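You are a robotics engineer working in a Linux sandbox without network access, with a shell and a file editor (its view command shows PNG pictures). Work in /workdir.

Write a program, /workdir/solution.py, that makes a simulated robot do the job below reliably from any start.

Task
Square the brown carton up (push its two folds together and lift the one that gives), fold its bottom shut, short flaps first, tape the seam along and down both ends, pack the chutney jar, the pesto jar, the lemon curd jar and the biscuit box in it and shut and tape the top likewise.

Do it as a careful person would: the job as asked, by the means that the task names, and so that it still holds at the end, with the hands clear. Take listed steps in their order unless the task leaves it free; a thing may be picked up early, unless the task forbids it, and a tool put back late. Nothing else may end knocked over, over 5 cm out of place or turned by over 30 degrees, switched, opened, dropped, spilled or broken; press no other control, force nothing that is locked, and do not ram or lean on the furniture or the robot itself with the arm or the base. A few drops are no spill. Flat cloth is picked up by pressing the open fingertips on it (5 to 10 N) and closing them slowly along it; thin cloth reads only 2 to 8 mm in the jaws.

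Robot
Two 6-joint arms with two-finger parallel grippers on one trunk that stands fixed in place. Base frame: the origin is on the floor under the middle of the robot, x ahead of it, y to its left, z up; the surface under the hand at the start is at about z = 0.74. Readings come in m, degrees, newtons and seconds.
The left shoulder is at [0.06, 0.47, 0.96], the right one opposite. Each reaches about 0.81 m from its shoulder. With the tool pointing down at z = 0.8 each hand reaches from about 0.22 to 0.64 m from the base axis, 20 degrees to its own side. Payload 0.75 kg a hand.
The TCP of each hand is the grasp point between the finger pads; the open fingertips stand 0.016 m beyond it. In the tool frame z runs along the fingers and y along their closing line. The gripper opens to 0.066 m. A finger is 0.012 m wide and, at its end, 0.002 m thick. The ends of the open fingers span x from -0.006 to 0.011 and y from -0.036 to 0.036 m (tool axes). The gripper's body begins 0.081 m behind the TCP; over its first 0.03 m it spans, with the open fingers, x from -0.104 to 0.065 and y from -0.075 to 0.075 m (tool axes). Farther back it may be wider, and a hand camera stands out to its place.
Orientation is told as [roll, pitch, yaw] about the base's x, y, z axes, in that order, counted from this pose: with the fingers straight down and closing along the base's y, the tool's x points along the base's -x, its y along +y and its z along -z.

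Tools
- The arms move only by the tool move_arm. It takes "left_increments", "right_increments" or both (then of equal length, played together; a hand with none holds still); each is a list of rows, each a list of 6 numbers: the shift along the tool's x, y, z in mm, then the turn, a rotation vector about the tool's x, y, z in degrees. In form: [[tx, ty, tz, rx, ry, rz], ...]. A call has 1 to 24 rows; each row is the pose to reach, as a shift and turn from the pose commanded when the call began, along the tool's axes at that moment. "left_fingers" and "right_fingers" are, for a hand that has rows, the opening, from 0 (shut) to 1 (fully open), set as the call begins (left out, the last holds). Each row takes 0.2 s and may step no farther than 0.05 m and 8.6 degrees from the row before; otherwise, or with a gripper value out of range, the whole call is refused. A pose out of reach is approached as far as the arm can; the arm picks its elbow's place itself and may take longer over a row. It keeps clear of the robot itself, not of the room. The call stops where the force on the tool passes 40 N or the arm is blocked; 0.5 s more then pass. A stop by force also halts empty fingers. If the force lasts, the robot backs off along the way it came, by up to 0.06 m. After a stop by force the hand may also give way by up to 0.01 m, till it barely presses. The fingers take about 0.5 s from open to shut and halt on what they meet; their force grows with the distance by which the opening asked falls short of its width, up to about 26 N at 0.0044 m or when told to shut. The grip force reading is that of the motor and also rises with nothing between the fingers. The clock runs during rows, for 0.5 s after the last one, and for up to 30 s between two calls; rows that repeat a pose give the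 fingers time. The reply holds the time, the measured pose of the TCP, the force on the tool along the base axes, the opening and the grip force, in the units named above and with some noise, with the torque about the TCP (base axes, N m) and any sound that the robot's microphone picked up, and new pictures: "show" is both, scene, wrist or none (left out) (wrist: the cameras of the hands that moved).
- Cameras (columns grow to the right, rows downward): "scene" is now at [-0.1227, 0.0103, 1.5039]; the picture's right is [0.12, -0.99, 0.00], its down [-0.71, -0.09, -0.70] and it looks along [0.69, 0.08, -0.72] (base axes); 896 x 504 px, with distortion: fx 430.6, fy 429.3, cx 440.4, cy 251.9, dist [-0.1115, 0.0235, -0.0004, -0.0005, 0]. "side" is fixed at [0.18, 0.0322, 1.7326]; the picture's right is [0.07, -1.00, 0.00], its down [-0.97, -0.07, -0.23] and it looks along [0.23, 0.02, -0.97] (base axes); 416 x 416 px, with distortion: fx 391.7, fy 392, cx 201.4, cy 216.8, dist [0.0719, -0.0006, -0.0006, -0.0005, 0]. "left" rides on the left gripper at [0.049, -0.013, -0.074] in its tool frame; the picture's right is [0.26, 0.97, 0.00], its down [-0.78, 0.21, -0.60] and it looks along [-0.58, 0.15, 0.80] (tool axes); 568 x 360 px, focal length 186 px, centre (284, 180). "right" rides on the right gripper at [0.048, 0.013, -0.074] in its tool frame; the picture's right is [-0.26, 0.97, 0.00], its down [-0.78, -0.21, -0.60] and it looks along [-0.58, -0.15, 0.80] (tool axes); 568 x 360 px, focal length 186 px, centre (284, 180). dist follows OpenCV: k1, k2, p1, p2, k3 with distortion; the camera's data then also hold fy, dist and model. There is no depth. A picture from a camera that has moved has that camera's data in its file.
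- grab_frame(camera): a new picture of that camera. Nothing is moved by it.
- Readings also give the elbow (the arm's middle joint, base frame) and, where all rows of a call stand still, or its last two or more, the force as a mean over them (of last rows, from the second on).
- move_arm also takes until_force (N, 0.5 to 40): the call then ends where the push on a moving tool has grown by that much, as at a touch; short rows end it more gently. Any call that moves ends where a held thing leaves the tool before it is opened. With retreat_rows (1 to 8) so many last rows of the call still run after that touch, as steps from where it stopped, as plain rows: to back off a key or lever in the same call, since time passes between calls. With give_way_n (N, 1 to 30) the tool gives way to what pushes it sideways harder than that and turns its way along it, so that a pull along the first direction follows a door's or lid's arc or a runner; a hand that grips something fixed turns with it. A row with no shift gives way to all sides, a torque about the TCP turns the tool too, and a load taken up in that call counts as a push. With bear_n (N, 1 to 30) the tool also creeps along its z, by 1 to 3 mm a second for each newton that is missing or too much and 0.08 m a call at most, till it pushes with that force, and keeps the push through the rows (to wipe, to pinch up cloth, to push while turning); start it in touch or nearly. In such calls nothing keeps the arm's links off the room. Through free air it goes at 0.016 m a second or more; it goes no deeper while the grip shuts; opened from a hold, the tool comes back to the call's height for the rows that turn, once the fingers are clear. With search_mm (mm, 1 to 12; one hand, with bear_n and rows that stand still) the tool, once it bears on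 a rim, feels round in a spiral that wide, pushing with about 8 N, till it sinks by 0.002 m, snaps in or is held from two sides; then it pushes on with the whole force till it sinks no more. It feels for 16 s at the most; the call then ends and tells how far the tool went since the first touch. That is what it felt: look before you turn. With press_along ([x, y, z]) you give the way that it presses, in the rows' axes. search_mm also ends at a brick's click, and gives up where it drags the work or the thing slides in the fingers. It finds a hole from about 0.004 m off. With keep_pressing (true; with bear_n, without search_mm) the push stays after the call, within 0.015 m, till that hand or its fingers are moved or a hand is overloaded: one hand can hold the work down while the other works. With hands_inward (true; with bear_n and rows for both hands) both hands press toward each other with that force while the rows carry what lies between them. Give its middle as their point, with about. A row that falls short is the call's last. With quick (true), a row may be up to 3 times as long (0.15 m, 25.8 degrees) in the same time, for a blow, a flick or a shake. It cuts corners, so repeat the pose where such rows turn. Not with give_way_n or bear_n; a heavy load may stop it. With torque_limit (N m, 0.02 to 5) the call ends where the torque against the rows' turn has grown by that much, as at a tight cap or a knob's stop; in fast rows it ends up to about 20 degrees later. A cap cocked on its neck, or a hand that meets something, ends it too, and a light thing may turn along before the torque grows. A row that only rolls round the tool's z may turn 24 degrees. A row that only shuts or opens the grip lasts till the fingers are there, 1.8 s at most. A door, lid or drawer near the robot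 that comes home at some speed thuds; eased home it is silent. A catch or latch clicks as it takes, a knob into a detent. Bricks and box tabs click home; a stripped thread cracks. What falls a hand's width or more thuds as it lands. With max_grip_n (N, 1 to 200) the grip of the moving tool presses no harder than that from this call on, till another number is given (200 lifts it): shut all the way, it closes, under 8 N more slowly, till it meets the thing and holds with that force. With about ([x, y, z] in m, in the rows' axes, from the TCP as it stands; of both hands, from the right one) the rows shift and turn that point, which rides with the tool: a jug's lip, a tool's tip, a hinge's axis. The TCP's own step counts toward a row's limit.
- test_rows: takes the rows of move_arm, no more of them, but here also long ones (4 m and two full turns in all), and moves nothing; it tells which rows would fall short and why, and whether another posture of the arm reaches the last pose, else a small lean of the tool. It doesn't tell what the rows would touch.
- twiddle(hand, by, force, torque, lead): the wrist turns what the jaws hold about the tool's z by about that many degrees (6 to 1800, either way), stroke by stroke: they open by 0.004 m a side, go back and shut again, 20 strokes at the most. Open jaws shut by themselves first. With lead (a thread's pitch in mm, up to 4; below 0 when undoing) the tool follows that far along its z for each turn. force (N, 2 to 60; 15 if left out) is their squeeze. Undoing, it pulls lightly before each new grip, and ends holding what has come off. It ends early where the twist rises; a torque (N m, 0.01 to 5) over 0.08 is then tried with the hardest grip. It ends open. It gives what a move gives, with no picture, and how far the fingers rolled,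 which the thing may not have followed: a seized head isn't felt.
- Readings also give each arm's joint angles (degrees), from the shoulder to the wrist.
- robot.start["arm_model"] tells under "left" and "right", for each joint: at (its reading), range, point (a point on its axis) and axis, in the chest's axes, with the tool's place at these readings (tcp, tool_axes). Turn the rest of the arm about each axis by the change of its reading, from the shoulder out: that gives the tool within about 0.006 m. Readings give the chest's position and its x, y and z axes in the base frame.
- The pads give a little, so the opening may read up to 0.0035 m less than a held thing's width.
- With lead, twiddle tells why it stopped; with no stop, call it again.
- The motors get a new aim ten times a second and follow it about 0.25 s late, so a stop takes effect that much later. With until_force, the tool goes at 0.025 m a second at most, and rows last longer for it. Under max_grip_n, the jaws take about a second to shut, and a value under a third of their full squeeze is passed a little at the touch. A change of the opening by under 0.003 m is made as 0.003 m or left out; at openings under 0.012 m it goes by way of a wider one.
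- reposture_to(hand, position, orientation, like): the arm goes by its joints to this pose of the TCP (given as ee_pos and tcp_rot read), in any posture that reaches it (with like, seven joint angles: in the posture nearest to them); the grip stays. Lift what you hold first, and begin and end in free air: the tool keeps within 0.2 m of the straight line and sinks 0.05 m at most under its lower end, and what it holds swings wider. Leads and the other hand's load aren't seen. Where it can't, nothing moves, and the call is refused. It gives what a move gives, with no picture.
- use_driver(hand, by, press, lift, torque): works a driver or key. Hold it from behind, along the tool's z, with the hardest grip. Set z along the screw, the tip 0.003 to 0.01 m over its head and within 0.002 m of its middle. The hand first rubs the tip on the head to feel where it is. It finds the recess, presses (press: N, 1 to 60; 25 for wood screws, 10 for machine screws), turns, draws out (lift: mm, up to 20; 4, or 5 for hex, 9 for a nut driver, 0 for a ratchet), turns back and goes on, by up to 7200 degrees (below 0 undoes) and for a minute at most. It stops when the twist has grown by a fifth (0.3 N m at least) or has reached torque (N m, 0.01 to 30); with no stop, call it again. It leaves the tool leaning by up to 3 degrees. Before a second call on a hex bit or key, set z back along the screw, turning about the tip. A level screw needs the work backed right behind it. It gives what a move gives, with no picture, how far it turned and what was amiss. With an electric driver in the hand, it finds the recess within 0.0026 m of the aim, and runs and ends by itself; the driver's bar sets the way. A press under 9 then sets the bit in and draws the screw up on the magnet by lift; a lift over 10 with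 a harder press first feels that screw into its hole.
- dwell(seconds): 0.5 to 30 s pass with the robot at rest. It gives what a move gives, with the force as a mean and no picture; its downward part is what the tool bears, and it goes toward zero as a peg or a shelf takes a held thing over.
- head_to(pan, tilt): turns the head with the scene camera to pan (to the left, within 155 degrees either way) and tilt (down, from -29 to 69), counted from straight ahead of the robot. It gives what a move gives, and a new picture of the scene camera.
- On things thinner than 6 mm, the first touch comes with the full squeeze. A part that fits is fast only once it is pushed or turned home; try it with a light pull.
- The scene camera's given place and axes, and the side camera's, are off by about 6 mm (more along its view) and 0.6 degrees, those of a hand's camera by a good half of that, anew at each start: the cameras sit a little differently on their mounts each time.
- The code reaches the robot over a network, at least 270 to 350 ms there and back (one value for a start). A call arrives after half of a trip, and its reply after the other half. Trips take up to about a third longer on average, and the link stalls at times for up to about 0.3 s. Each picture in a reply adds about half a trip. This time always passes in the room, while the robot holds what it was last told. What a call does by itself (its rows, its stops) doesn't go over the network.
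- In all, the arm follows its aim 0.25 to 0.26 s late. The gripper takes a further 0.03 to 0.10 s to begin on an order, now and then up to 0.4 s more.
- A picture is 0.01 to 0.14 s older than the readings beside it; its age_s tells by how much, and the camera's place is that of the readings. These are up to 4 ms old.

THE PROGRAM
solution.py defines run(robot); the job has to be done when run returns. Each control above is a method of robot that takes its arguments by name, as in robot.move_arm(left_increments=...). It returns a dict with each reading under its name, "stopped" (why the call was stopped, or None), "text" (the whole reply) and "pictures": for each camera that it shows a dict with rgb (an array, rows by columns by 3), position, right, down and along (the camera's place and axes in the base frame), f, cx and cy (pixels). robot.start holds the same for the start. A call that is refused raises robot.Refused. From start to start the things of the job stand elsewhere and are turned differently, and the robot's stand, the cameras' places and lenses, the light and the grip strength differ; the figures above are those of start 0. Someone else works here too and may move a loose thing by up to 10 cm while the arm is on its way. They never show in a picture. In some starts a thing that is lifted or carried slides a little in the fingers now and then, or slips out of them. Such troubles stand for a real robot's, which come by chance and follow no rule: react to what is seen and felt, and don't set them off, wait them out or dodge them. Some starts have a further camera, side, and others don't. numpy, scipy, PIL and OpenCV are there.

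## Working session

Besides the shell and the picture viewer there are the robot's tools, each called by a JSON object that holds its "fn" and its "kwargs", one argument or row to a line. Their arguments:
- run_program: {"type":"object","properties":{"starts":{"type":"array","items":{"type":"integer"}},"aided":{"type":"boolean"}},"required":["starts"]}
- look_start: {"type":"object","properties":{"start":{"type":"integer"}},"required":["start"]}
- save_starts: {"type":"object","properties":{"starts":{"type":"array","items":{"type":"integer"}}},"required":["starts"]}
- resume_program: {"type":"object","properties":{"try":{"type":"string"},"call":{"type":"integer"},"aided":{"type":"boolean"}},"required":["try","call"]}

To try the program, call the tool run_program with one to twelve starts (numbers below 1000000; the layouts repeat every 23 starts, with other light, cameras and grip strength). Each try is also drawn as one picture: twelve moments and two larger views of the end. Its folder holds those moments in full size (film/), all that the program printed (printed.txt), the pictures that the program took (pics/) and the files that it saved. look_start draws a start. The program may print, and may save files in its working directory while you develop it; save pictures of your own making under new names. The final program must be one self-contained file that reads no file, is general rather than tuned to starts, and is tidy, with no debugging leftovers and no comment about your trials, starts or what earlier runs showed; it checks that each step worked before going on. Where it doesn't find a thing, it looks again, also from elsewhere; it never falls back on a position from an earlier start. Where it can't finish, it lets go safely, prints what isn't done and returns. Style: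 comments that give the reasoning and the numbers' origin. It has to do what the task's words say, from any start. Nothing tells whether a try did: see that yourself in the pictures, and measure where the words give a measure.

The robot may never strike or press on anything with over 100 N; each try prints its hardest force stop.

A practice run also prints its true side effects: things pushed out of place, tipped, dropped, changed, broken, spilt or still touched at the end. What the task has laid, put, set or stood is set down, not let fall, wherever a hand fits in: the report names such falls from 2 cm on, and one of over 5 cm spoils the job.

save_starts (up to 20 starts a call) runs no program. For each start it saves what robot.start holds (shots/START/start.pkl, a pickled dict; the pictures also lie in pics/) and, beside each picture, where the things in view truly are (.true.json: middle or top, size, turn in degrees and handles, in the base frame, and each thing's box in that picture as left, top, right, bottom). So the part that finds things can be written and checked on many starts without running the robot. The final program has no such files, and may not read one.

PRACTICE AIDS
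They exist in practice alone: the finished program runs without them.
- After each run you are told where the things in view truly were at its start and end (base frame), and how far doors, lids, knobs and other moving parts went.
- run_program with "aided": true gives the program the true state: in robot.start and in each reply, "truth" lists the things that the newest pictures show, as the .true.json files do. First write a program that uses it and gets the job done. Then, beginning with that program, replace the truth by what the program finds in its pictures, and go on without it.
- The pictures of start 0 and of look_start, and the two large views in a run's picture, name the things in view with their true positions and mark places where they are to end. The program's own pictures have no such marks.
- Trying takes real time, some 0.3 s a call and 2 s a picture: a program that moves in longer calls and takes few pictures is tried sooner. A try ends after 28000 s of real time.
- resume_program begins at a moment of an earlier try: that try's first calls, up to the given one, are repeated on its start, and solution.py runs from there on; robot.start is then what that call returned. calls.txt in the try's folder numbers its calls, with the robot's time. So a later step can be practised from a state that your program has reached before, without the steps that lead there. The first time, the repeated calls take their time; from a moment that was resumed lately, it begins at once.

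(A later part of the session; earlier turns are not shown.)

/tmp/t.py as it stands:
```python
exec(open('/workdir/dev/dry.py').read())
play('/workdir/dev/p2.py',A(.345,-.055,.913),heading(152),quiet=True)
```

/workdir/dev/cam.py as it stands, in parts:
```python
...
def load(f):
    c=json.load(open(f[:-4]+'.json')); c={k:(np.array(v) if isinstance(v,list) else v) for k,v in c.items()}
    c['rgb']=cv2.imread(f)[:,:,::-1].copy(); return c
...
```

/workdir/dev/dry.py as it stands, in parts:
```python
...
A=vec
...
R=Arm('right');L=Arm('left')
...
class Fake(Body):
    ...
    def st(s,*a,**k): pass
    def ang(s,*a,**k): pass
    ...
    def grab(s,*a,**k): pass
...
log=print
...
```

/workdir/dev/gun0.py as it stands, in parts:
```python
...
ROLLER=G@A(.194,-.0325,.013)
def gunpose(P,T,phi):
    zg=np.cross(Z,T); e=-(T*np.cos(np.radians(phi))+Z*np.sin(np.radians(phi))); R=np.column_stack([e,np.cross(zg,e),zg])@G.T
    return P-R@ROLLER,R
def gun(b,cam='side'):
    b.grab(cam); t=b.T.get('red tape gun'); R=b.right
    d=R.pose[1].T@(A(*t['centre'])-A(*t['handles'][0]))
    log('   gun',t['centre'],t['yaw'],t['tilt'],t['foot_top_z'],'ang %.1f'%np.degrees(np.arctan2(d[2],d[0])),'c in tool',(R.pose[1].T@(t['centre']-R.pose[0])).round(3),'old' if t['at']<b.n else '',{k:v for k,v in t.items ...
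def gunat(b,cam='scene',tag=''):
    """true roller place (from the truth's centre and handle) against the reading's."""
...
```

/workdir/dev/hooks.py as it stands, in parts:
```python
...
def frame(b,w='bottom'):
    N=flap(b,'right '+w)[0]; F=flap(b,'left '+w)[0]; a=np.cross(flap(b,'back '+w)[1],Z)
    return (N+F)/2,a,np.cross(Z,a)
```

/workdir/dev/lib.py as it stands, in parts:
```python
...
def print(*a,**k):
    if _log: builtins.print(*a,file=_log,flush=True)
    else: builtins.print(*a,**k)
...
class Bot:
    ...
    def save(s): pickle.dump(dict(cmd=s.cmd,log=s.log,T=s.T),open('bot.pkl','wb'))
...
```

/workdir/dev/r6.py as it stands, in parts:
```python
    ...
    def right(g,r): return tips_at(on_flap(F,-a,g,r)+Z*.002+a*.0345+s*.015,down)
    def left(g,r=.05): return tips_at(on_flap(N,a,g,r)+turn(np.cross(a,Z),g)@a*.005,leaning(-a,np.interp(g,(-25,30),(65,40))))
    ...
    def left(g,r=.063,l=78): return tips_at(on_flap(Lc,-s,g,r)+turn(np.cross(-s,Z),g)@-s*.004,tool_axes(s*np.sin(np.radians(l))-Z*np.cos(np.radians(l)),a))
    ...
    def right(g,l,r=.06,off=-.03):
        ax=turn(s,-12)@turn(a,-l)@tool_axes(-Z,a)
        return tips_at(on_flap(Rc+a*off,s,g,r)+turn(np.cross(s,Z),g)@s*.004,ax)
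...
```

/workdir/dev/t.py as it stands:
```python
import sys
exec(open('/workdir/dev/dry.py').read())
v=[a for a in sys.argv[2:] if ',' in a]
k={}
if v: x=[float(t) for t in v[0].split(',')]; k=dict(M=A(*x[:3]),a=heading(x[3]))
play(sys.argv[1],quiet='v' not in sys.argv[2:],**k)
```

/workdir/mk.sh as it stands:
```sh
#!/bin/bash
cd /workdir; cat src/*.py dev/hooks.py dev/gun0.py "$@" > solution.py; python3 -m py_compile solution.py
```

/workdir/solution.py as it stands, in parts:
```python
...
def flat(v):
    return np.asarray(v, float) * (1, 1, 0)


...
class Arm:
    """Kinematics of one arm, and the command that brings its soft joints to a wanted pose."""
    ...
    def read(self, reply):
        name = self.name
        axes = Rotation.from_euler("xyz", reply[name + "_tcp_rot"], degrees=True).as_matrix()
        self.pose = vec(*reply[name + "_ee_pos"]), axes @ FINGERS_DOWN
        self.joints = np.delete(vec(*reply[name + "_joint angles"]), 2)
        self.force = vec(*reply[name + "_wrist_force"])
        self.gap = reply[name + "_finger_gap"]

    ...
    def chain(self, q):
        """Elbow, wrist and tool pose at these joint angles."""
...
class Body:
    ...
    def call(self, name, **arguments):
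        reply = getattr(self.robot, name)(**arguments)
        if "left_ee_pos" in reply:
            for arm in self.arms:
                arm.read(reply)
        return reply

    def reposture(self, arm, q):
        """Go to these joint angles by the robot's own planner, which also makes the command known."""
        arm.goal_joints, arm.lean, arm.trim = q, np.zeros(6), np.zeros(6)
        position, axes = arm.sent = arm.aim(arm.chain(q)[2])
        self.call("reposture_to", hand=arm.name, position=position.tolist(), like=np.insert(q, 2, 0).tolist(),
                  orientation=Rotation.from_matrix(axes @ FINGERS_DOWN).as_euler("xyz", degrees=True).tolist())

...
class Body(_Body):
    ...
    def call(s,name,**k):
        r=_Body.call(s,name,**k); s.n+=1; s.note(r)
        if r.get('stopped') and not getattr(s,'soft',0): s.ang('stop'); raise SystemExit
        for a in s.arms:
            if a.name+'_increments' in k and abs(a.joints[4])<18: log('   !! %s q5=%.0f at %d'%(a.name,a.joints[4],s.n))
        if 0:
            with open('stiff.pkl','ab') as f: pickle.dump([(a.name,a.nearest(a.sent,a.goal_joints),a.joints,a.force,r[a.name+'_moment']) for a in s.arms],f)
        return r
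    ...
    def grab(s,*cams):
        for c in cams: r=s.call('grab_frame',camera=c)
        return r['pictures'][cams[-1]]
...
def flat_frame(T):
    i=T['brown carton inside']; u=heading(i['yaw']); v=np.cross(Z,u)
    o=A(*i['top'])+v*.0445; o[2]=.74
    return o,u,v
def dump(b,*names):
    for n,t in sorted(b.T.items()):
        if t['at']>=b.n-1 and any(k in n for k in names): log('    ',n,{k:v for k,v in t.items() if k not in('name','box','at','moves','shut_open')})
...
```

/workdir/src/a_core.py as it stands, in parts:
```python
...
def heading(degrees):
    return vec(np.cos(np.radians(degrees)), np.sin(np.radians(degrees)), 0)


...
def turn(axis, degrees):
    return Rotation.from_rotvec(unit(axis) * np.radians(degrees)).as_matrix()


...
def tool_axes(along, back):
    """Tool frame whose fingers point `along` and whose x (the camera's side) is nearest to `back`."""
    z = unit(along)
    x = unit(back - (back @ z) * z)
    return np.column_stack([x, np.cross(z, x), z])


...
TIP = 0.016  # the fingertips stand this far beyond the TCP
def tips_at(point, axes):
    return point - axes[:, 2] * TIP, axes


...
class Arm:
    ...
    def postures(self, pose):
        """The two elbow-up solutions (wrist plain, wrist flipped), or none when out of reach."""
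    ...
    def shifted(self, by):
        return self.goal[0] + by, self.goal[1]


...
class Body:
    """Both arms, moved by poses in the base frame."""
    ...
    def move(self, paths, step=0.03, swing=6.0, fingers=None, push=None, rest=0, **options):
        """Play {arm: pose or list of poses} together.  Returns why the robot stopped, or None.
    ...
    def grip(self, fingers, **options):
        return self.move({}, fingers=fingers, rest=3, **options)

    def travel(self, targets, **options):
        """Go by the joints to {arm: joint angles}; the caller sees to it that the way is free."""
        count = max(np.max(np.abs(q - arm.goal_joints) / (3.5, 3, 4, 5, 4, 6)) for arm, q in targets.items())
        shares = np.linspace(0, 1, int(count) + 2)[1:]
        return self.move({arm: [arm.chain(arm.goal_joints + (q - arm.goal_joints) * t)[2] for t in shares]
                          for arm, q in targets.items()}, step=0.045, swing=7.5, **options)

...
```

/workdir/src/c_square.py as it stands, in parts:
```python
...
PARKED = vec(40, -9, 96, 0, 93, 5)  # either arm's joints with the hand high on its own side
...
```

```bash
cd /workdir; for r in 079 080 081 085 087 088; do echo "== $r"; ./L $r | grep -A1 heard | grep -v '^--' | cut -c1-120 | head -24; done 2>/dev/null | head -90; ls runs/096_start0/pics | grep -v json | tail -32 | tr '\n' ' '
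```

```text
== 079
  [258] heard: rip
   gun 90 #259 roller [ 0.345 -0.068  0.933] minus read [13. 13. -4.] lag [-1.  5.  4.] F [7. 4. 4.] yaw 127.0 93  {} []
  [269] heard: snap
   gun away #270 roller [ 0.369 -0.202  1.016] minus read [13.  9. -6.] lag [1. 3. 6.] F [9. 3. 1.] yaw 136.0 92  {} []
== 080
  [238] heard: rip
   gun pressed #239 roller [ 0.43  -0.121  0.86 ] minus read [ 20.   6. -15.] lag [-1.  3.  4.] F [15.  2. -2.] yaw 137.
  [242] heard: rip
   gun -0.01 #243 roller [ 0.431 -0.119  0.899] minus read [ 22.   5. -15.] lag [-0.  2.  4.] F [ 5. -2. -9.] yaw 136.0 
  [246] heard: rip
   gun 0.02 #247 roller [ 0.401 -0.097  0.941] minus read [ 12.  13. -11.] lag [ 19. -13.  -4.] F [-9. -3. -8.] yaw 143.
  [252] heard: rip
   gun -0.07 #253 roller [ 0.392 -0.098  0.932] minus read [12. 11. -6.] lag [-1.  3. -2.] F [8. 3. 7.] yaw 131.0 92  {}
  [254] heard: rip
   gun -0.04 #255 roller [ 0.366 -0.082  0.932] minus read [11. 11. -5.] lag [-2.  3. -1.] F [8. 3. 6.] yaw 129.0 93  {}
  [256] heard: rip
   gun -0.005 #257 roller [ 0.336 -0.063  0.933] minus read [10. 13. -4.] lag [-3.  3. -1.] F [7. 4. 8.] yaw 127.0 93  {
  [266] heard: rip, rip, rip
   gun 0.03 #267 roller [ 0.297 -0.042  0.933] minus read [ 8. 18.  1.] lag [5. 5. 4.] F [ 0. -1. -5.] yaw -10.0 92  {} 
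  [268] heard: rip, rip
   gun 0.06 #269 roller [ 0.268 -0.022  0.932] minus read [ 4. 20.  4.] lag [4. 2. 8.] F [-1. -8. -4.] yaw -26.0 91  {} 
  [270] heard: rip
   gun 0.09 #271 roller [ 0.231 -0.004  0.922] minus read [ 2. 21.  4.] lag [12.  1. 18.] F [  2. -10.  -7.] yaw -28.0 9
  [276] heard: rip
   gun wall #277 roller [0.23 0.   0.91] minus read [-2. 23.  2.] lag [-2.  6. 11.] F [-6. 14. -4.] yaw -28.0 91  {} []
== 081
  [294] heard: snap
   gun 50 #295 roller [0.227 0.004 0.869] minus read [-9. 31. -5.] lag [-3.  8.  9.] F [-4. 13. -4.] yaw -26.0 91  {} []
== 085
  [312] heard: snap
   gun 50 #313 roller [ 0.227 -0.002  0.857] minus read [-9. 26. -3.] lag [0. 7. 8.] F [-5. 10. -5.] yaw -27.0 91  {} []
== 087
  [302] heard: rip, rip
   gun rho10 #303 roller [ 0.23  -0.004  0.863] minus read [-5. 22. -7.] lag [ 2.  3. 12.] F [-5.  3. -1.] yaw -29.0 81 
  [305] heard: rip
   gun rho18 #306 roller [ 0.232 -0.001  0.858] minus read [ -2.  25. -12.] lag [ 3.  4. 12.] F [-4. -0. -1.] yaw -30.0 
== 088
  [266] heard: rip, rip, rip
  [267] heard: rip, rip, rip
   gun top #269 roller [ 0.23  -0.005  0.921] minus read [ 2. 23.  3.] lag [13.  1. 18.] F [  2. -10.  -6.] yaw -27.0 91
  [273] heard: rip
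   gun wall #274 roller [ 0.227 -0.009  0.912] minus read [-1. 22.  3.] lag [ 4.  2. 11.] F [-9. 16. -7.] yaw -28.0 80  
  [275] heard: rip
   gun down #276 roller [ 0.228 -0.009  0.864] minus read [-1. 22.  0.] lag [2. 2. 9.] F [-4.  3. -1.] yaw -28.0 80  {} 
  [277] heard: snap
   gun cut #279 roller [ 0.227 -0.006  0.861] minus read [-6. 31. -4.] lag [-5. 10.  9.] F [-4. 12. -4.] yaw -25.0 92  {
706_scene.png 712_right.png 717_scene.png 718_right.png 722_scene.png 723_right.png 724_left.png 727_scene.png 729_scene.png 731_scene.png 734_scene.png 736_scene.png 737_right.png 738_left.png 740_scene.png 746_left.png 748_scene.png 752_scene.png 753_right.png 754_left.png 
```

```bash
cd /workdir && python3 - <<'E'
from PIL import Image
d='runs/096_start0/pics/'
ims=[Image.open(d+f).convert('RGB') for f in('723_right.png','737_right.png','753_right.png','754_left.png')]
sc=[Image.open(d+f).convert('RGB').crop((400,170,684,350)).resize((568,360),Image.LANCZOS) for f in('729_scene.png','752_scene.png')]
W=Image.new('RGB',(568*3,720))
for k,i in enumerate(ims+sc): W.paste(i,(k%3*568,k//3*360))
W.save('v/m.png')
E
```

```text
(no output)
```

View /workdir/v/m.png

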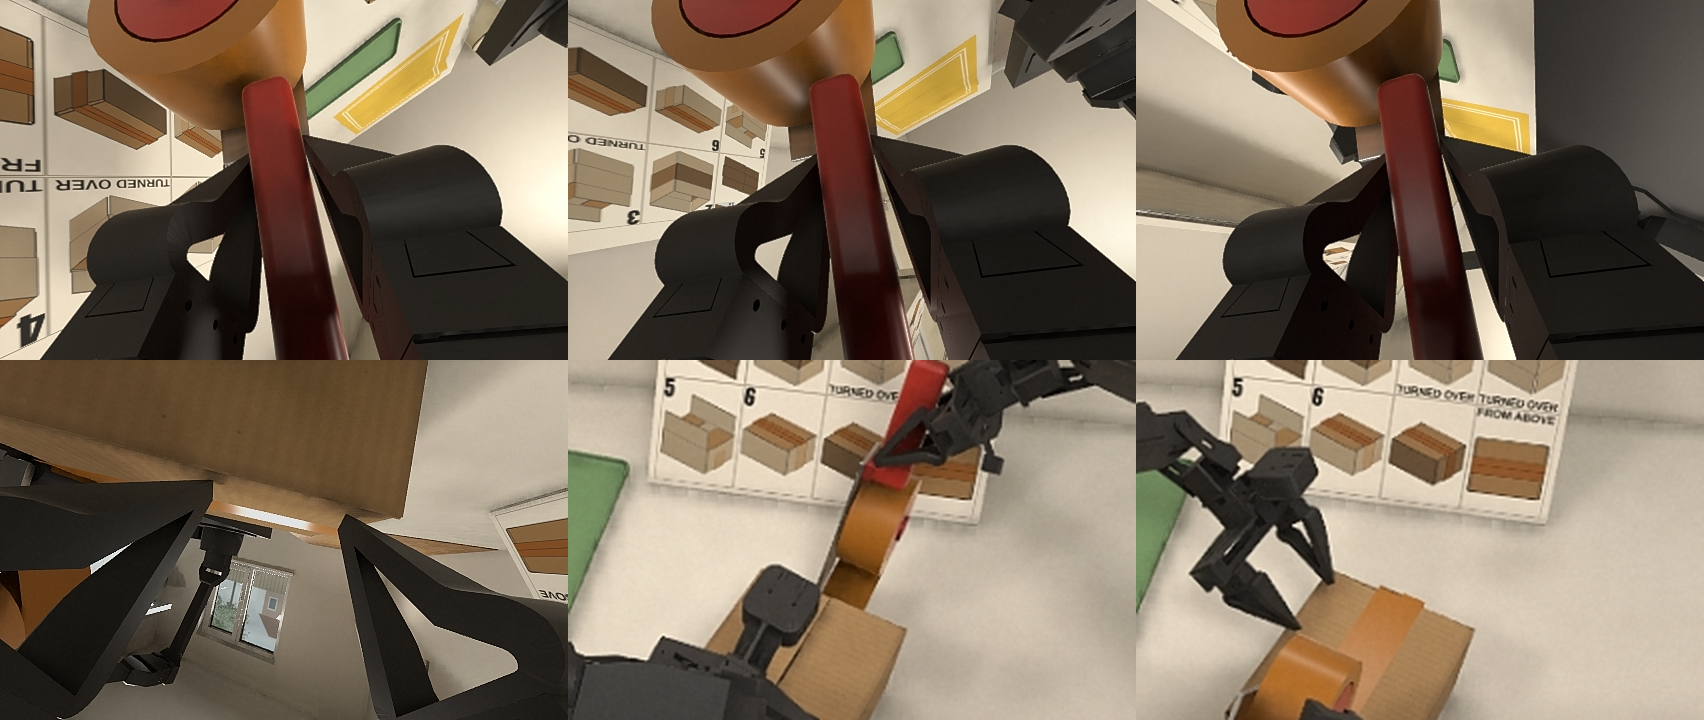

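```bash
cd /workdir
cat > dev/r8.py <<'E'
def run(robot):
    b=Body(robot,resume=("096",675)); L,R=b.arms; R.nose=ROLLER
    M,a,s=frame(b,'top'); c=A(.531,-.49,.769); e=heading(-12); n=np.cross(Z,e); g=c-e*.048-n*.018
    def hand(t): return tool_axes(e*np.sin(np.radians(t))-Z*np.cos(np.radians(t)),e)
    top=M+Z*.006; O=top-A(9,9,-10)/1000
    def at(x,z,phi,rho=0,y=0):
        P=O+a*x+Z*z+s*y; p,Rm=gunpose(P,a,phi); T=turn(a,rho); return P+T@(p-P),T@Rm
    def ga(t):
        gunat(b,tag=t); T=b.T['red tape gun']; d=A(*T['handles'][0])-A(*T['centre']); log('      true phi %.1f'%(np.degrees(np.arctan2(d[2],d@a))+10.95))
    b.move({R:at(.122,-.004,14,8,.012)},step=.005,swing=3,push={R:-Z*0}); ga('below')
    b.move({R:at(.096,-.008,14,8,.012)},step=.005,push={R:-a*5}); ga('wall')
    for z in (-.02,-.026,-.032,-.038,-.044):
        b.move({R:at(.096,z,14,8,.012)},step=.005); ga(z)
    b.move({R:at(.096,-.052,16.5,8,.012)},step=.005); ga(z)
    b.move({R:at(.100,-.052,52,0,.012)},step=.005,swing=3); gunat(b,tag='cut'); b.ang(cam=None)
    b.move({R:[at(.13,-.04,50),at(.13,.05,60)]},push={R:a*0},step=.01); gunat(b,tag='off')
    b.move({R:R.shifted(s*.15+Z*.05)}); b.ang('away')
    b.move({L:[L.shifted(Z*.03),L.shifted(Z*.1-s*.08)]},push={L:0*Z},step=.012); b.ang('left off')
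    b.travel({L:PARKED}); b.travel({R:R.postures((g+Z*.22+e*.04,hand(8)))[0]}); gunat(b,tag='above')
    R.nose=Z*TIP
    b.move({R:[(g+Z*.12+e*.04,hand(8)),(g+Z*.06+e*.01,hand(8)),(g,hand(8))]},step=.01); b.st('down'); gun(b,'scene')
    b.grip({R:1}); b.move({R:R.shifted(Z*.12)}); gun(b,'scene'); b.travel({R:PARKED}); b.grab('side'); b.ang('gun back')
    b.travel({R:R.postures(tips_at(top-a*.17+Z*.04,tool_axes(-Z,-a)))[0]}); b.grab('right')
    b.move({R:tips_at(top-a*.16-Z*.03,tool_axes(-Z,-a))}); b.grab('right'); b.move({R:R.shifted(Z*.1)}); b.travel({R:PARKED})
    b.travel({L:L.postures(tips_at(top+a*.135+Z*.03,tool_axes(-Z,a)))[0]}); b.grab('left'); b.travel({L:PARKED}); b.ang('end')
E
W=top UP=.006 python3 dev/t.py dev/r8.py 2>&1 | cut -c1-170 | tail -12; ./mk.sh dev/r8.py
```

```text
      true phi 32.0
      true phi 32.0
      true phi 32.0
      true phi 32.0
      true phi 32.0
      true phi 32.0
      true phi 32.0
      true phi 32.0
r    -4    15    84    -1    73  -172 [ 0.522 -0.506  0.973] room 3 q5 73 step 6 rad 0.29 low 0.973 hh 0.239 <<<<
r    -3    29   110    -2    33  -169 [ 0.482 -0.498  0.753] room 3 q5 33 step 2 rad 0.39 low 0.753 hh 0.635 <<<<
r    -3    15   105    -2    52  -170 [ 0.482 -0.498  0.873] room 5 q5 38 step 5 rad 0.39 low 0.783 hh 0.638 <<<<
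```

{"fn": "resume_program", "kwargs": {
  "try": "096_start0",
  "call": 675,
  "aided": true
}}

```text
start 0: the program ran to its end; ended at 1083 s after 47 calls; force stops 0; side effects: none; picture: runs/097_start0/film.png
truly, at the start (base frame, m): brown carton middle [0.358, 0.006, 0.742], turned -72.0 degrees; chutney jar middle [0.684, 0.192, 0.778], turned 73.0 degrees; brown carton inside top [0.316, -0.008, 0.818], turned -72.0 degrees; pesto jar middle [0.605, 0.204, 0.778], turned 82.0 degrees; lemon curd jar middle [0.526, 0.217, 0.778], turned 91.0 degrees; biscuit box middle [0.447, 0.229, 0.774], turned 81.0 degrees; brown carton back bottom flap middle [0.319, -0.164, 0.751], turned to 0.0 degrees (shut 90.0, open 0.0); brown carton back wall middle [0.404, -0.137, 0.751], turned to 178.0 degrees (shut 90.0, open 0.0); brown carton front bottom flap middle [0.274, -0.021, 0.742], turned to 0.0 degrees (shut 90.0, open 0.0); brown carton left bottom flap middle [0.27, 0.004, 0.748], turned to 0.0 degrees (shut 90.0, open 0.0); brown carton left wall middle [0.351, 0.03, 0.748], turned to 2.0 degrees (shut 90.0, open 0.0); brown carton back top flap middle [0.488, -0.11, 0.751], turned to 0.0 degrees (shut 90.0, open 0.0); brown carton front top flap middle [0.443, 0.033, 0.742], turned to 0.0 degrees (shut 90.0, open 0.0); brown carton left top flap middle [0.432, 0.055, 0.748], turned to 0.0 degrees (shut 90.0, open 0.0); pantry tray middle [0.558, 0.212, 0.746], turned 81.0 degrees
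truly, at the end (base frame, m): brown carton middle [0.376, 0.009, 0.792], turned -26.0 degrees; brown carton back top flap middle [0.33, -0.097, 0.843], turned to 90.1 degrees (shut 90.0, open 0.0); brown carton right top flap middle [0.401, -0.09, 0.839], turned to 89.8 degrees (shut 90.0, open 0.0); brown carton back wall middle [0.313, -0.131, 0.792], turned to 92.4 degrees (shut 90.0, open 0.0); brown carton left top flap middle [0.288, -0.032, 0.839], turned to 89.8 degrees (shut 90.0, open 0.0); brown carton front top flap middle [0.359, -0.025, 0.843], turned to 89.6 degrees (shut 90.0, open 0.0); brown carton right wall middle [0.436, -0.106, 0.792], turned to 87.6 degrees (shut 90.0, open 0.0); brown carton left wall middle [0.253, -0.016, 0.792], turned to 87.6 degrees (shut 90.0, open 0.0); pantry tray middle [0.558, 0.212, 0.746], turned 81.0 degrees
truly, parts that move: brown carton back bottom flap turns from 90 (shut) to 0 (open) degrees: 0 at the start, 0 to 0 on the way, 0 at the end; brown carton back wall turns from 90 (shut) to 0 (open) degrees: 178 at the start, 92.3 to 178 on the way, 92.4 at the end; brown carton front bottom flap turns from 90 (shut) to 0 (open) degrees: 0 at the start, 0 to 0 on the way, 0 at the end; brown carton left bottom flap turns from 90 (shut) to 0 (open) degrees: 0 at the start, 0 to 0 on the way, 0 at the end; brown carton left wall turns from 90 (shut) to 0 (open) degrees: 2 at the start, 2 to 87.7 on the way, 87.6 at the end; brown carton back top flap turns from 90 (shut) to 0 (open) degrees: 0 at the start, 0 to 90.3 on the way, 90.1 at the end; brown carton front top flap turns from 90 (shut) to 0 (open) degrees: 0 at the start, 0 to 89.7 on the way, 89.6 at the end; brown carton left top flap turns from 90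 (shut) to 0 (open) degrees: 0 at the start, 0 to 90 on the way, 89.8 at the end
```

```bash
cd /workdir && W=150 ./L | sed 's/ baB=90//;s/ frB=89//;s/ leB=90//;s/ riB=90//'; python3 - <<'E'
from PIL import Image
import glob
d=sorted(glob.glob('/workdir/runs/097*'))[0]+'/pics/'
fs=sorted(glob.glob(d+'*right.png'))[-2:]+sorted(glob.glob(d+'*left.png'))[-1:]
ims=[Image.open(f).convert('RGB') for f in fs]
sc=[Image.open(f).convert('RGB').crop((400,230,684,410)).resize((568,360),Image.LANCZOS) for f in sorted(glob.glob(d+'*scene.png'))[-1:]]
W=Image.new('RGB',(568*2,720))
for k,i in enumerate(ims+sc): W.paste(i,(k%2*568,k//2*360))
W.save('v/m.png')
E
```

```text
/workdir/runs/097_start0/ 07:33
   gun below #677 roller [ 0.214 -0.008  0.84 ] minus read [-4. 22.  1.] lag [ 3.  2. 12.] F [  3. -10.  -2.] yaw -25.0 82  {} []
      true phi 15.8
  [678] heard: rip
   gun wall #679 roller [ 0.234 -0.02   0.829] minus read [-6. 22. -4.] lag [ 4.  3. 13.] F [-9. 13. -8.] yaw -25.0 82  {} []
      true phi 17.0
  [680] heard: rip
   gun -0.02 #681 roller [ 0.234 -0.022  0.82 ] minus read [-6. 20. -3.] lag [ 4.  4. 12.] F [-5.  0. -0.] yaw -26.0 82  {} []
      true phi 16.4
   gun -0.026 #683 roller [ 0.233 -0.022  0.813] minus read [-7. 21. -5.] lag [ 4.  5. 11.] F [-5.  2. -1.] yaw -26.0 82  {} []
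      true phi 17.0
   gun -0.032 #685 roller [ 0.234 -0.023  0.808] minus read [-6. 21. -4.] lag [ 4.  5. 11.] F [-4. -1. -0.] yaw -26.0 82  {} []
      true phi 16.4
   gun -0.038 #687 roller [ 0.233 -0.024  0.807] minus read [-8. 19. -6.] lag [2. 4. 5.] F [-4. -4.  3.] yaw -26.0 82  {} []
      true phi 16.4
   gun -0.044 #689 roller [ 0.233 -0.026  0.809] minus read [-11.  12.  -2.] lag [ 1. -0. -0.] F [-4. -4.  6.] yaw -28.0 83  {} []
      true phi 14.6
   gun -0.044 #691 roller [ 0.231 -0.027  0.806] minus read [-12.  10.  -0.] lag [ 1. -2. -4.] F [-5.  9. -2.] yaw -28.0 82  {} []
      true phi 16.4
  [692] heard: snap
   gun cut #693 roller [ 0.232 -0.021  0.789] minus read [-13.  25.  -4.] lag [-5.  9.  9.] F [-3. 11. -8.] yaw -24.0 90  {} []
 #693 baT=90 frT=90 leT=90 lw=88 riT=90 | c [0.376, 0.009, 0.792] -26.0 90 
   gun off #695 roller [0.203 0.011 0.896] minus read [-11.  25.  -0.] lag [5. 1. 8.] F [-0.  2. -8.] yaw -23.0 91  {} []
away #697 baT=90 frT=90 leT=90 lw=88 riT=90 | c [0.376, 0.009, 0.792] -26.0 90 
left off #699 baT=90 frT=90 leT=90 lw=88 riT=90 | c [0.376, 0.009, 0.792] -26.0 90 
   gun above #703 roller [ 0.66  -0.582  0.866] minus read [-5. -8. -5.] lag [3. 3. 6.] F [-8. -0. -6.] yaw -17.0 40  {} []
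down #704 l tip[0.297 0.271 1.065] lag[ 1. -1.  1.] F[ 3. -1.  0.] g0.0659 r tip[ 0.483 -0.5    0.752] lag[-0.  2.  1.] F[1. 0. 1.] g0.0218
   gun [0.535, -0.489, 0.771] -10.0 2 [0.737, 0.804] ang 9.3 c in tool [ 0.051 -0.023  0.004]  {}
   gun [0.535, -0.491, 0.769] -10.0 0 [0.74, 0.798] ang 8.3 c in tool [ 0.033 -0.018  0.127]  {}
gun back #712 baT=90 frT=90 leT=90 lw=88 riT=90 | c [0.376, 0.009, 0.792] -26.0 90 
end #722 baT=90 frT=90 leT=90 lw=88 riT=90 | c [0.376, 0.009, 0.792] -26.0 90 
```

View /workdir/v/m.png

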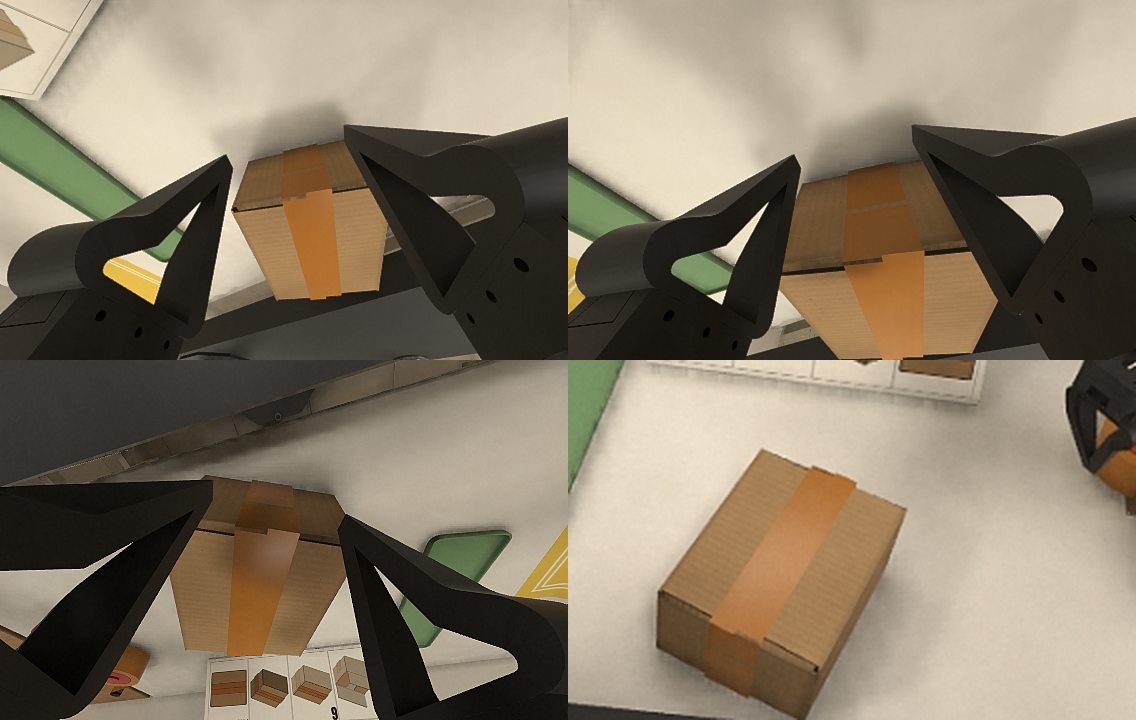

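```bash
cd /workdir
ls runs/097_start0 runs/097_start0/pics | head -20; cat shots/3/pics/000_right.true.json | head -c 2500; echo; cat shots/3/pics/000_right.json; echo; cat runs/097_start0/pics/$(ls runs/097_start0/pics | grep right.json | tail -1)
```

```text
runs/097_start0:
calls.txt
film
film.png
hist.pkl
log.txt
pics
printed.txt
solution.py

runs/097_start0/pics:
760_scene.json
760_scene.png
762_scene.json
762_scene.png
764_scene.json
764_scene.png
766_scene.json
766_scene.png
768_scene.json
{"time_s": 0.0, "things": [{"name": "brown carton", "centre": [0.434, -0.184, 0.742], "size": [0.2, 0.101, 0.004], "yaw": -57.0, "tilt": 0, "foot_top_z": [0.74, 0.743]}, {"name": "chutney jar", "centre": [0.54, 0.041, 0.778], "size": [0.052, 0.052, 0.069], "yaw": 55.0, "tilt": 0, "foot_top_z": [0.744, 0.813]}, {"name": "brown carton inside", "top": [0.397, -0.208, 0.818], "size": [0.188, 0.138], "yaw": -57.0}, {"name": "pesto jar", "centre": [0.469, 0.077, 0.778], "size": [0.052, 0.052, 0.069], "yaw": 64.0, "tilt": 0, "foot_top_z": [0.744, 0.813], "box": [394, 110, 440, 129]}, {"name": "lemon curd jar", "centre": [0.397, 0.114, 0.778], "size": [0.052, 0.052, 0.069], "yaw": 73.0, "tilt": 0, "foot_top_z": [0.744, 0.813], "box": [415, 66, 473, 103]}, {"name": "biscuit box", "centre": [0.326, 0.15, 0.774], "size": [0.045, 0.085, 0.06], "yaw": 63.0, "tilt": 0, "foot_top_z": [0.744, 0.804], "box": [431, 0, 522, 63]}, {"name": "brown carton left bottom flap", "centre": [0.349, -0.21, 0.748], "handles": [[0.338, -0.246, 0.749]], "moves": "turns", "axis": [0.55, -0.84, 0.03], "pivot": [0.381, -0.189, 0.748], "now": 0.0, "shut_open": [90.0, 0.0], "box": [228, 62, 300, 144]}, {"name": "brown carton left wall", "centre": [0.421, -0.163, 0.748], "moves": "turns", "axis": [-0.84, -0.55, 0.0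], "pivot": [0.462, -0.226, 0.749], "now": 2.0, "shut_open": [90.0, 0.0], "box": [257, 89, 333, 168]}, {"name": "brown carton front bottom flap", "centre": [0.36, -0.233, 0.742], "handles": [[0.317, -0.222, 0.742]], "moves": "turns", "axis": [-0.55, 0.84, 0.0], "pivot": [0.392, -0.212, 0.742], "now": 0.0, "shut_open": [90.0, 0.0], "box": [225, 60, 295, 145]}, {"name": "brown carton left top flap", "centre": [0.492, -0.117, 0.748], "handles": [[0.517, -0.1, 0.748]], "moves": "turns", "axis": [-0.55, 0.84, -0.03], "pivot": [0.46, -0.137, 0.748], "now": 0.0, "shut_open": [90.0, 0.0], "box": [289, 122, 347, 183]}, {"name": "pantry tray", "centre": [0.426, 0.099, 0.746], "size": [0.11, 0.34, 0.012], "yaw": 63.0, "tilt": 0, "foot_top_z": [0.74, 0.752], "box": [379, 0, 472, 126]}, {"name": "brown carton front top flap", "centre": [0.509, -0.135, 0.742], "handles": [[0.534, -0.119, 0.742]], "moves": "turns", "axis": [0.55, -0.84, 0.0], "pivot": [0.477, -0.156, 0.742], "now": 0.0, "shut_open": [90.0, 0.0], "box": [289, 150, 347, 184]}, {"name": "brown carton back bottom flap", "centre": [0.442, -0.358, 0.751], "handles": [[0.435, -0.402, 0.751]], "moves": "turns", "axis": [0.55, -0.84, 0.0], "
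{"position": [0.267, -0.1462, 1.1411], "right": [0.2518, 0.9677, -0.014], "down": [0.7809, -0.1946, 0.5935], "along": [0.5716, -0.1603, -0.8047], "f": 186.2, "cx": 284.0, "cy": 180.0, "age_s": 0.035}
{"position": [0.5266, -0.1622, 0.9039], "right": [-0.6548, -0.7558, -0.0004], "down": [-0.6055, 0.5241, 0.5989], "along": [-0.4524, 0.3925, -0.8008], "f": 186.2, "cx": 284.0, "cy": 180.0, "age_s": 0.029}
```

```bash
cd /workdir && python3 - <<'E'
from PIL import Image
import glob
W=Image.new('RGB',(448*4,252*6))
for s in range(23):
    W.paste(Image.open(f'shots/{s}/pics/000_scene.png').convert('RGB').resize((448,252),Image.LANCZOS),(s%4*448,s//4*252))
W.save('v/m.png')
import pickle,json
for s in range(23):
    c=json.load(open(f'shots/{s}/pics/000_scene.json')); st=pickle.load(open(f'shots/{s}/start.pkl','rb'))
    print(s,[round(x,3) for x in c['position']],round(c['f']),st['head pan, tilt'],'side' in st['pictures'],st['left_ee_pos'],st['right_ee_pos'],st['chest position'])
E
```

```text
0 [-0.123, 0.01, 1.504] 431 [7.0, 45.7] True [0.3365, 0.2481, 1.0865] [0.3408, -0.09, 1.0049] [0.0, -0.0001, 0.9602]
1 [-0.122, -0.021, 1.5] 487 [-13.9, 45.9] True [0.4476, 0.2623, 0.9908] [0.3853, -0.1572, 0.9681] [-0.0, 0.0001, 0.9599]
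2 [-0.125, 0.014, 1.5] 416 [9.4, 48.0] True [0.3324, 0.1177, 0.9988] [0.3131, -0.1637, 1.0807] [-0.0001, -0.0001, 0.9599]
3 [-0.131, -0.016, 1.494] 450 [-12.1, 52.8] True [0.2776, 0.0791, 1.0799] [0.3143, -0.1609, 1.0671] [0.0, 0.0001, 0.96]
4 [-0.13, -0.005, 1.492] 468 [-3.6, 53.8] True [0.2631, 0.1195, 1.0716] [0.3226, -0.1428, 1.0088] [-0.0, 0.0, 0.96]
5 [-0.123, -0.015, 1.505] 375 [-10.2, 45.0] True [0.357, 0.2161, 1.0678] [0.2839, -0.0518, 1.0554] [-0.0, -0.0, 0.96]
6 [-0.137, 0.028, 1.491] 431 [21.6, 54.7] True [0.363, 0.2062, 1.0134] [0.3387, -0.0973, 1.046] [-0.0, 0.0, 0.9601]
7 [-0.119, -0.013, 1.512] 406 [-8.4, 40.5] True [0.3348, 0.707, 1.0485] [0.2657, -0.1128, 1.0652] [-0.0, -0.0, 0.96]
8 [-0.121, -0.014, 1.508] 382 [-9.5, 42.8] True [0.3004, 0.7419, 1.0497] [0.2687, -0.1051, 1.0659] [-0.0001, 0.0, 0.96]
9 [-0.13, -0.01, 1.494] 429 [-7.7, 52.7] True [0.3283, 0.7129, 1.0047] [0.3242, -0.1394, 1.0204] [-0.0001, 0.0, 0.96]
10 [-0.128, -0.001, 1.495] 409 [-0.5, 52.0] True [0.3335, 0.7074, 1.0165] [0.3631, -0.205, 1.0169] [-0.0001, -0.0001, 0.9599]
11 [-0.126, -0.018, 1.501] 486 [-12.3, 47.9] True [0.3382, 0.1005, 1.0167] [0.4313, -0.2589, 1.0055] [-0.0001, 0.0001, 0.96]
12 [-0.125, -0.004, 1.499] 455 [-2.6, 49.0] True [0.2592, 0.1286, 1.0901] [0.2747, -0.0884, 1.0704] [0.0001, -0.0001, 0.96]
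13 [-0.123, 0.02, 1.506] 400 [13.3, 44.4] True [0.3192, 0.1518, 1.0628] [0.3323, -0.1183, 1.0375] [-0.0001, -0.0, 0.9601]
14 [-0.136, -0.03, 1.493] 426 [-23.0, 53.3] True [0.3286, 0.1287, 1.0364] [0.3213, -0.1456, 1.0216] [-0.0, 0.0001, 0.9601]
15 [-0.129, 0.005, 1.494] 405 [3.4, 52.3] True [0.3646, 0.2033, 0.9897] [0.2698, -0.1036, 1.0844] [0.0, 0.0001, 0.9599]
16 [-0.124, 0.022, 1.505] 370 [14.8, 45.0] True [0.3226, 0.1432, 1.0593] [0.3754, -0.1816, 1.002] [-0.0001, 0.0002, 0.9601]
17 [-0.126, -0.001, 1.498] 412 [-1.0, 49.7] True [0.3676, 0.1978, 1.0123] [0.2646, -0.1148, 1.0843] [-0.0001, 0.0001, 0.9599]
18 [-0.135, -0.003, 1.487] 479 [-2.0, 58.0] True [0.348, 0.6902, 1.0233] [0.2644, -0.116, 1.08] [-0.0001, -0.0, 0.9599]
19 [-0.132, -0.033, 1.5] 454 [-24.0, 48.5] True [0.3443, 0.6923, 0.9651] [0.3574, -0.2155, 1.0507] [0.0, -0.0, 0.96]
20 [-0.133, -0.013, 1.485] 415 [-9.7, 57.0] True [0.3304, 0.1251, 1.0378] [0.3175, -0.1543, 1.0685] [0.0001, -0.0001, 0.9601]
21 [-0.121, 0.018, 1.509] 364 [12.1, 42.0] True [0.3425, 0.2386, 1.0722] [0.3466, -0.0646, 1.0339] [0.0, -0.0001, 0.9599]
22 [-0.127, -0.01, 1.497] 368 [-7.2, 50.2] True [0.3112, 0.1679, 1.0562] [0.2577, -0.1305, 1.0971] [-0.0, 0.0, 0.9599]
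```

View /workdir/v/m.png

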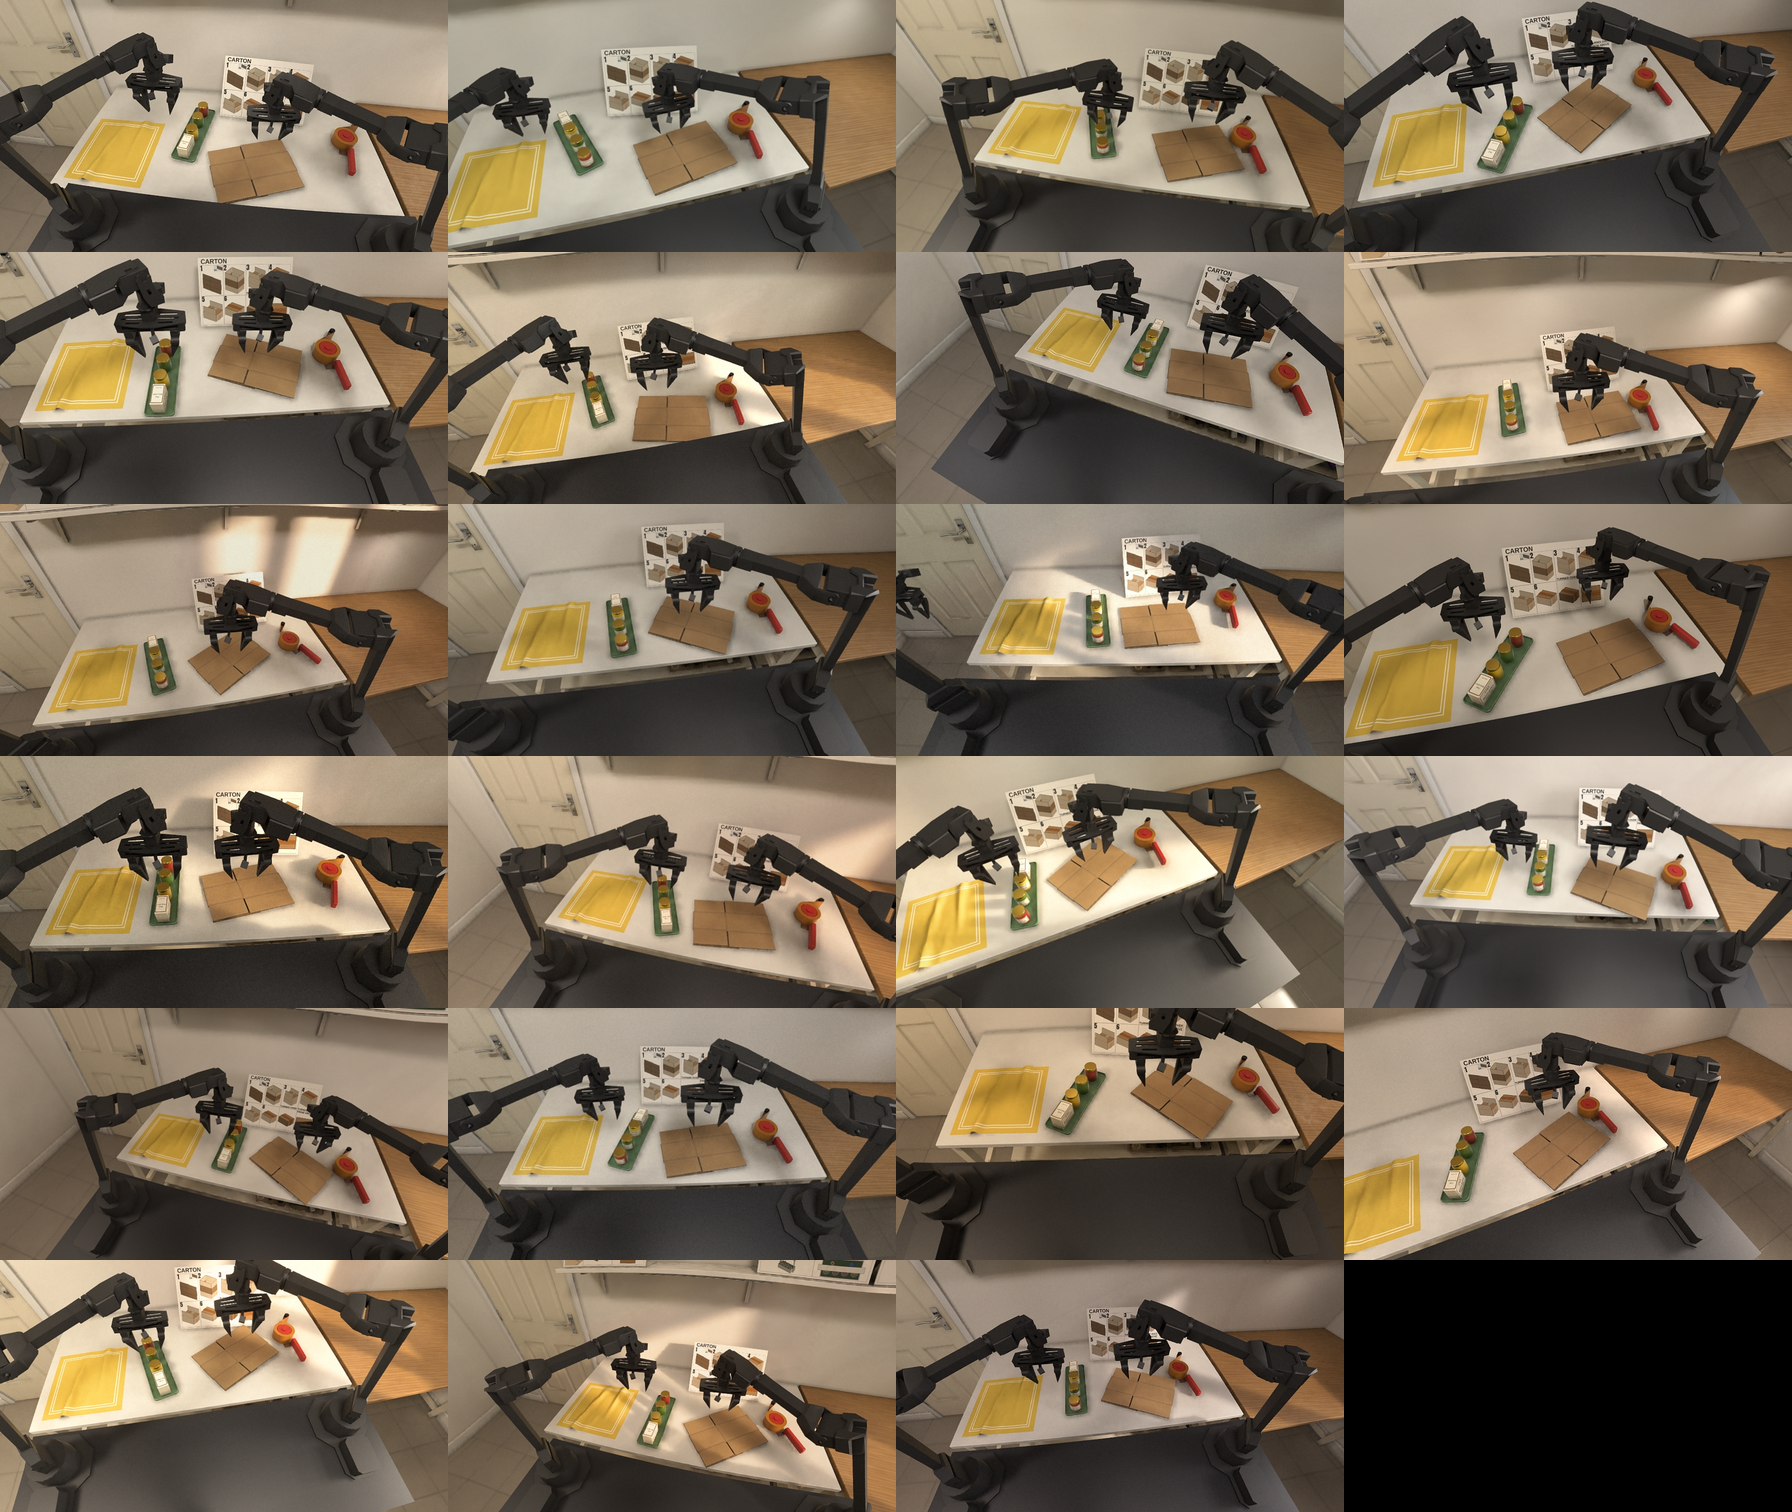

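```bash
cd /workdir && cat > dev/s1.py <<'E'
def views(arm,c,n,seed):
    rg=np.random.default_rng(seed); out=[]
    cam=A(.048,.013*arm.sign,-.074); look=A(-.58,-.15*arm.sign,.8); down=A(-.78,-.21*arm.sign,-.6); right=np.cross(down,look)
    while len(out)<n:
        q=A(rg.uniform(-5,95),rg.uniform(-15,55),rg.uniform(35,115),rg.uniform(-75,85),rg.uniform(28,112),rg.uniform(-150,100))
        e,w,(p,Rm)=arm.chain(q)
        pts=[p+Rm@A(*t) for t in((0,.036,.016),(0,-.036,.016),(0,.075,-.085),(0,-.075,-.085),(-.104,0,-.085),(-.104,0,-.125),(.065,0,-.08))]
        if min(t[2] for t in pts)<.875 or w[2]<.92 or not .24<p[0]<.56 or p[1]*arm.sign>.02 or p[2]>1.05 or np.linalg.norm(flat(w-arm.shoulder))<.2 or max(t[0] for t in pts+[w])>.62: continue
        d=Rm.T@(c-p)-cam; z=d@look
        if not(.17<np.linalg.norm(d)<.38) or z<0 or abs(d@right/z)>.7 or not -.7<d@down/z<-.1: continue
        out.append(q)
    out2=[out.pop()]
    while out: out2.append(out.pop(int(np.argmin([np.abs(q-out2[-1]).sum() for q in out]))))
    return out2
def run(robot):
    b=Body(robot); L,R=b.arms; b.soft=1
    o,u,v=flat_frame(b.T); c=o+u*.075; D=[]
    b.reposture(R,PARKED); b.reposture(L,PARKED)
    def shot(cam):
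        r=b.call('grab_frame',camera=cam); D.append((cam,r['pictures'][cam],{h.name:(h.joints,h.pose,h.force,h.gap,h.goal_joints) for h in b.arms}))
    r=b.call('head_to',pan=-5,tilt=52); shot('scene')
    for h in b.arms:
        for i,q in enumerate(views(h,c,22,h.sign+5)):
            try: b.reposture(h,q)
            except robot.Refused as e: log('refused',str(e)[:80]); continue
            b.call('dwell',seconds=.5); shot(h.name)
            if i%4==0:
                for sg in (1,-1):
                    b.travel({h:q+sg*A(2,2,2,5,5,8)}); b.travel({h:q}); shot(h.name)
        b.reposture(h,PARKED)
    for pan,tilt in ((15,45),(-25,60),(-5,52)): b.call('head_to',pan=pan,tilt=tilt); shot('scene')
    pickle.dump((D,b.T,{k:v for k,v in robot.start.items() if k!='pictures'}),open('cal.pkl','wb'))
E
./mk.sh dev/s1.py; python3 - <<'E'
exec(open('/workdir/solution.py').read())
import time;t=time.time()
for n in('left','right'):
    a=Arm(n); V=views(a,A(.4,-.1,.74),22,a.sign+5); print(np.array(V).round(0)[::3],time.time()-t)
E
```

```text
[[  48.   35.   62.   14.   67.  -72.]
 [  65.   30.   59.   -4.   81.  -96.]
 [  69.   28.   79.  -34.   66.   21.]
 [  64.   16.   92.  -37.   53.   -4.]
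 [  48.   12.  104.   32.   32.   36.]
 [  35.   21.  100.   58.   55.   42.]
 [  45.   23.   94.   30.   49. -106.]
 [  44.   48.   37.   43.   98.  -17.]] 0.49286866188049316
[[  21.   32.   69.   50.   76.   33.]
 [  52.    4.  106.   18.   32.   38.]
 [  71.   15.   99.  -34.   54.   54.]
 [  66.   24.   80.  -38.   88.   11.]
 [  42.   35.   56.   19.  107.  -56.]
 [  40.   29.   82.    9.   49. -136.]
 [  78.   -0.  114.  -45.   53. -131.]
 [  60.   40.   49.  -18.   74. -117.]] 0.6300342082977295
```

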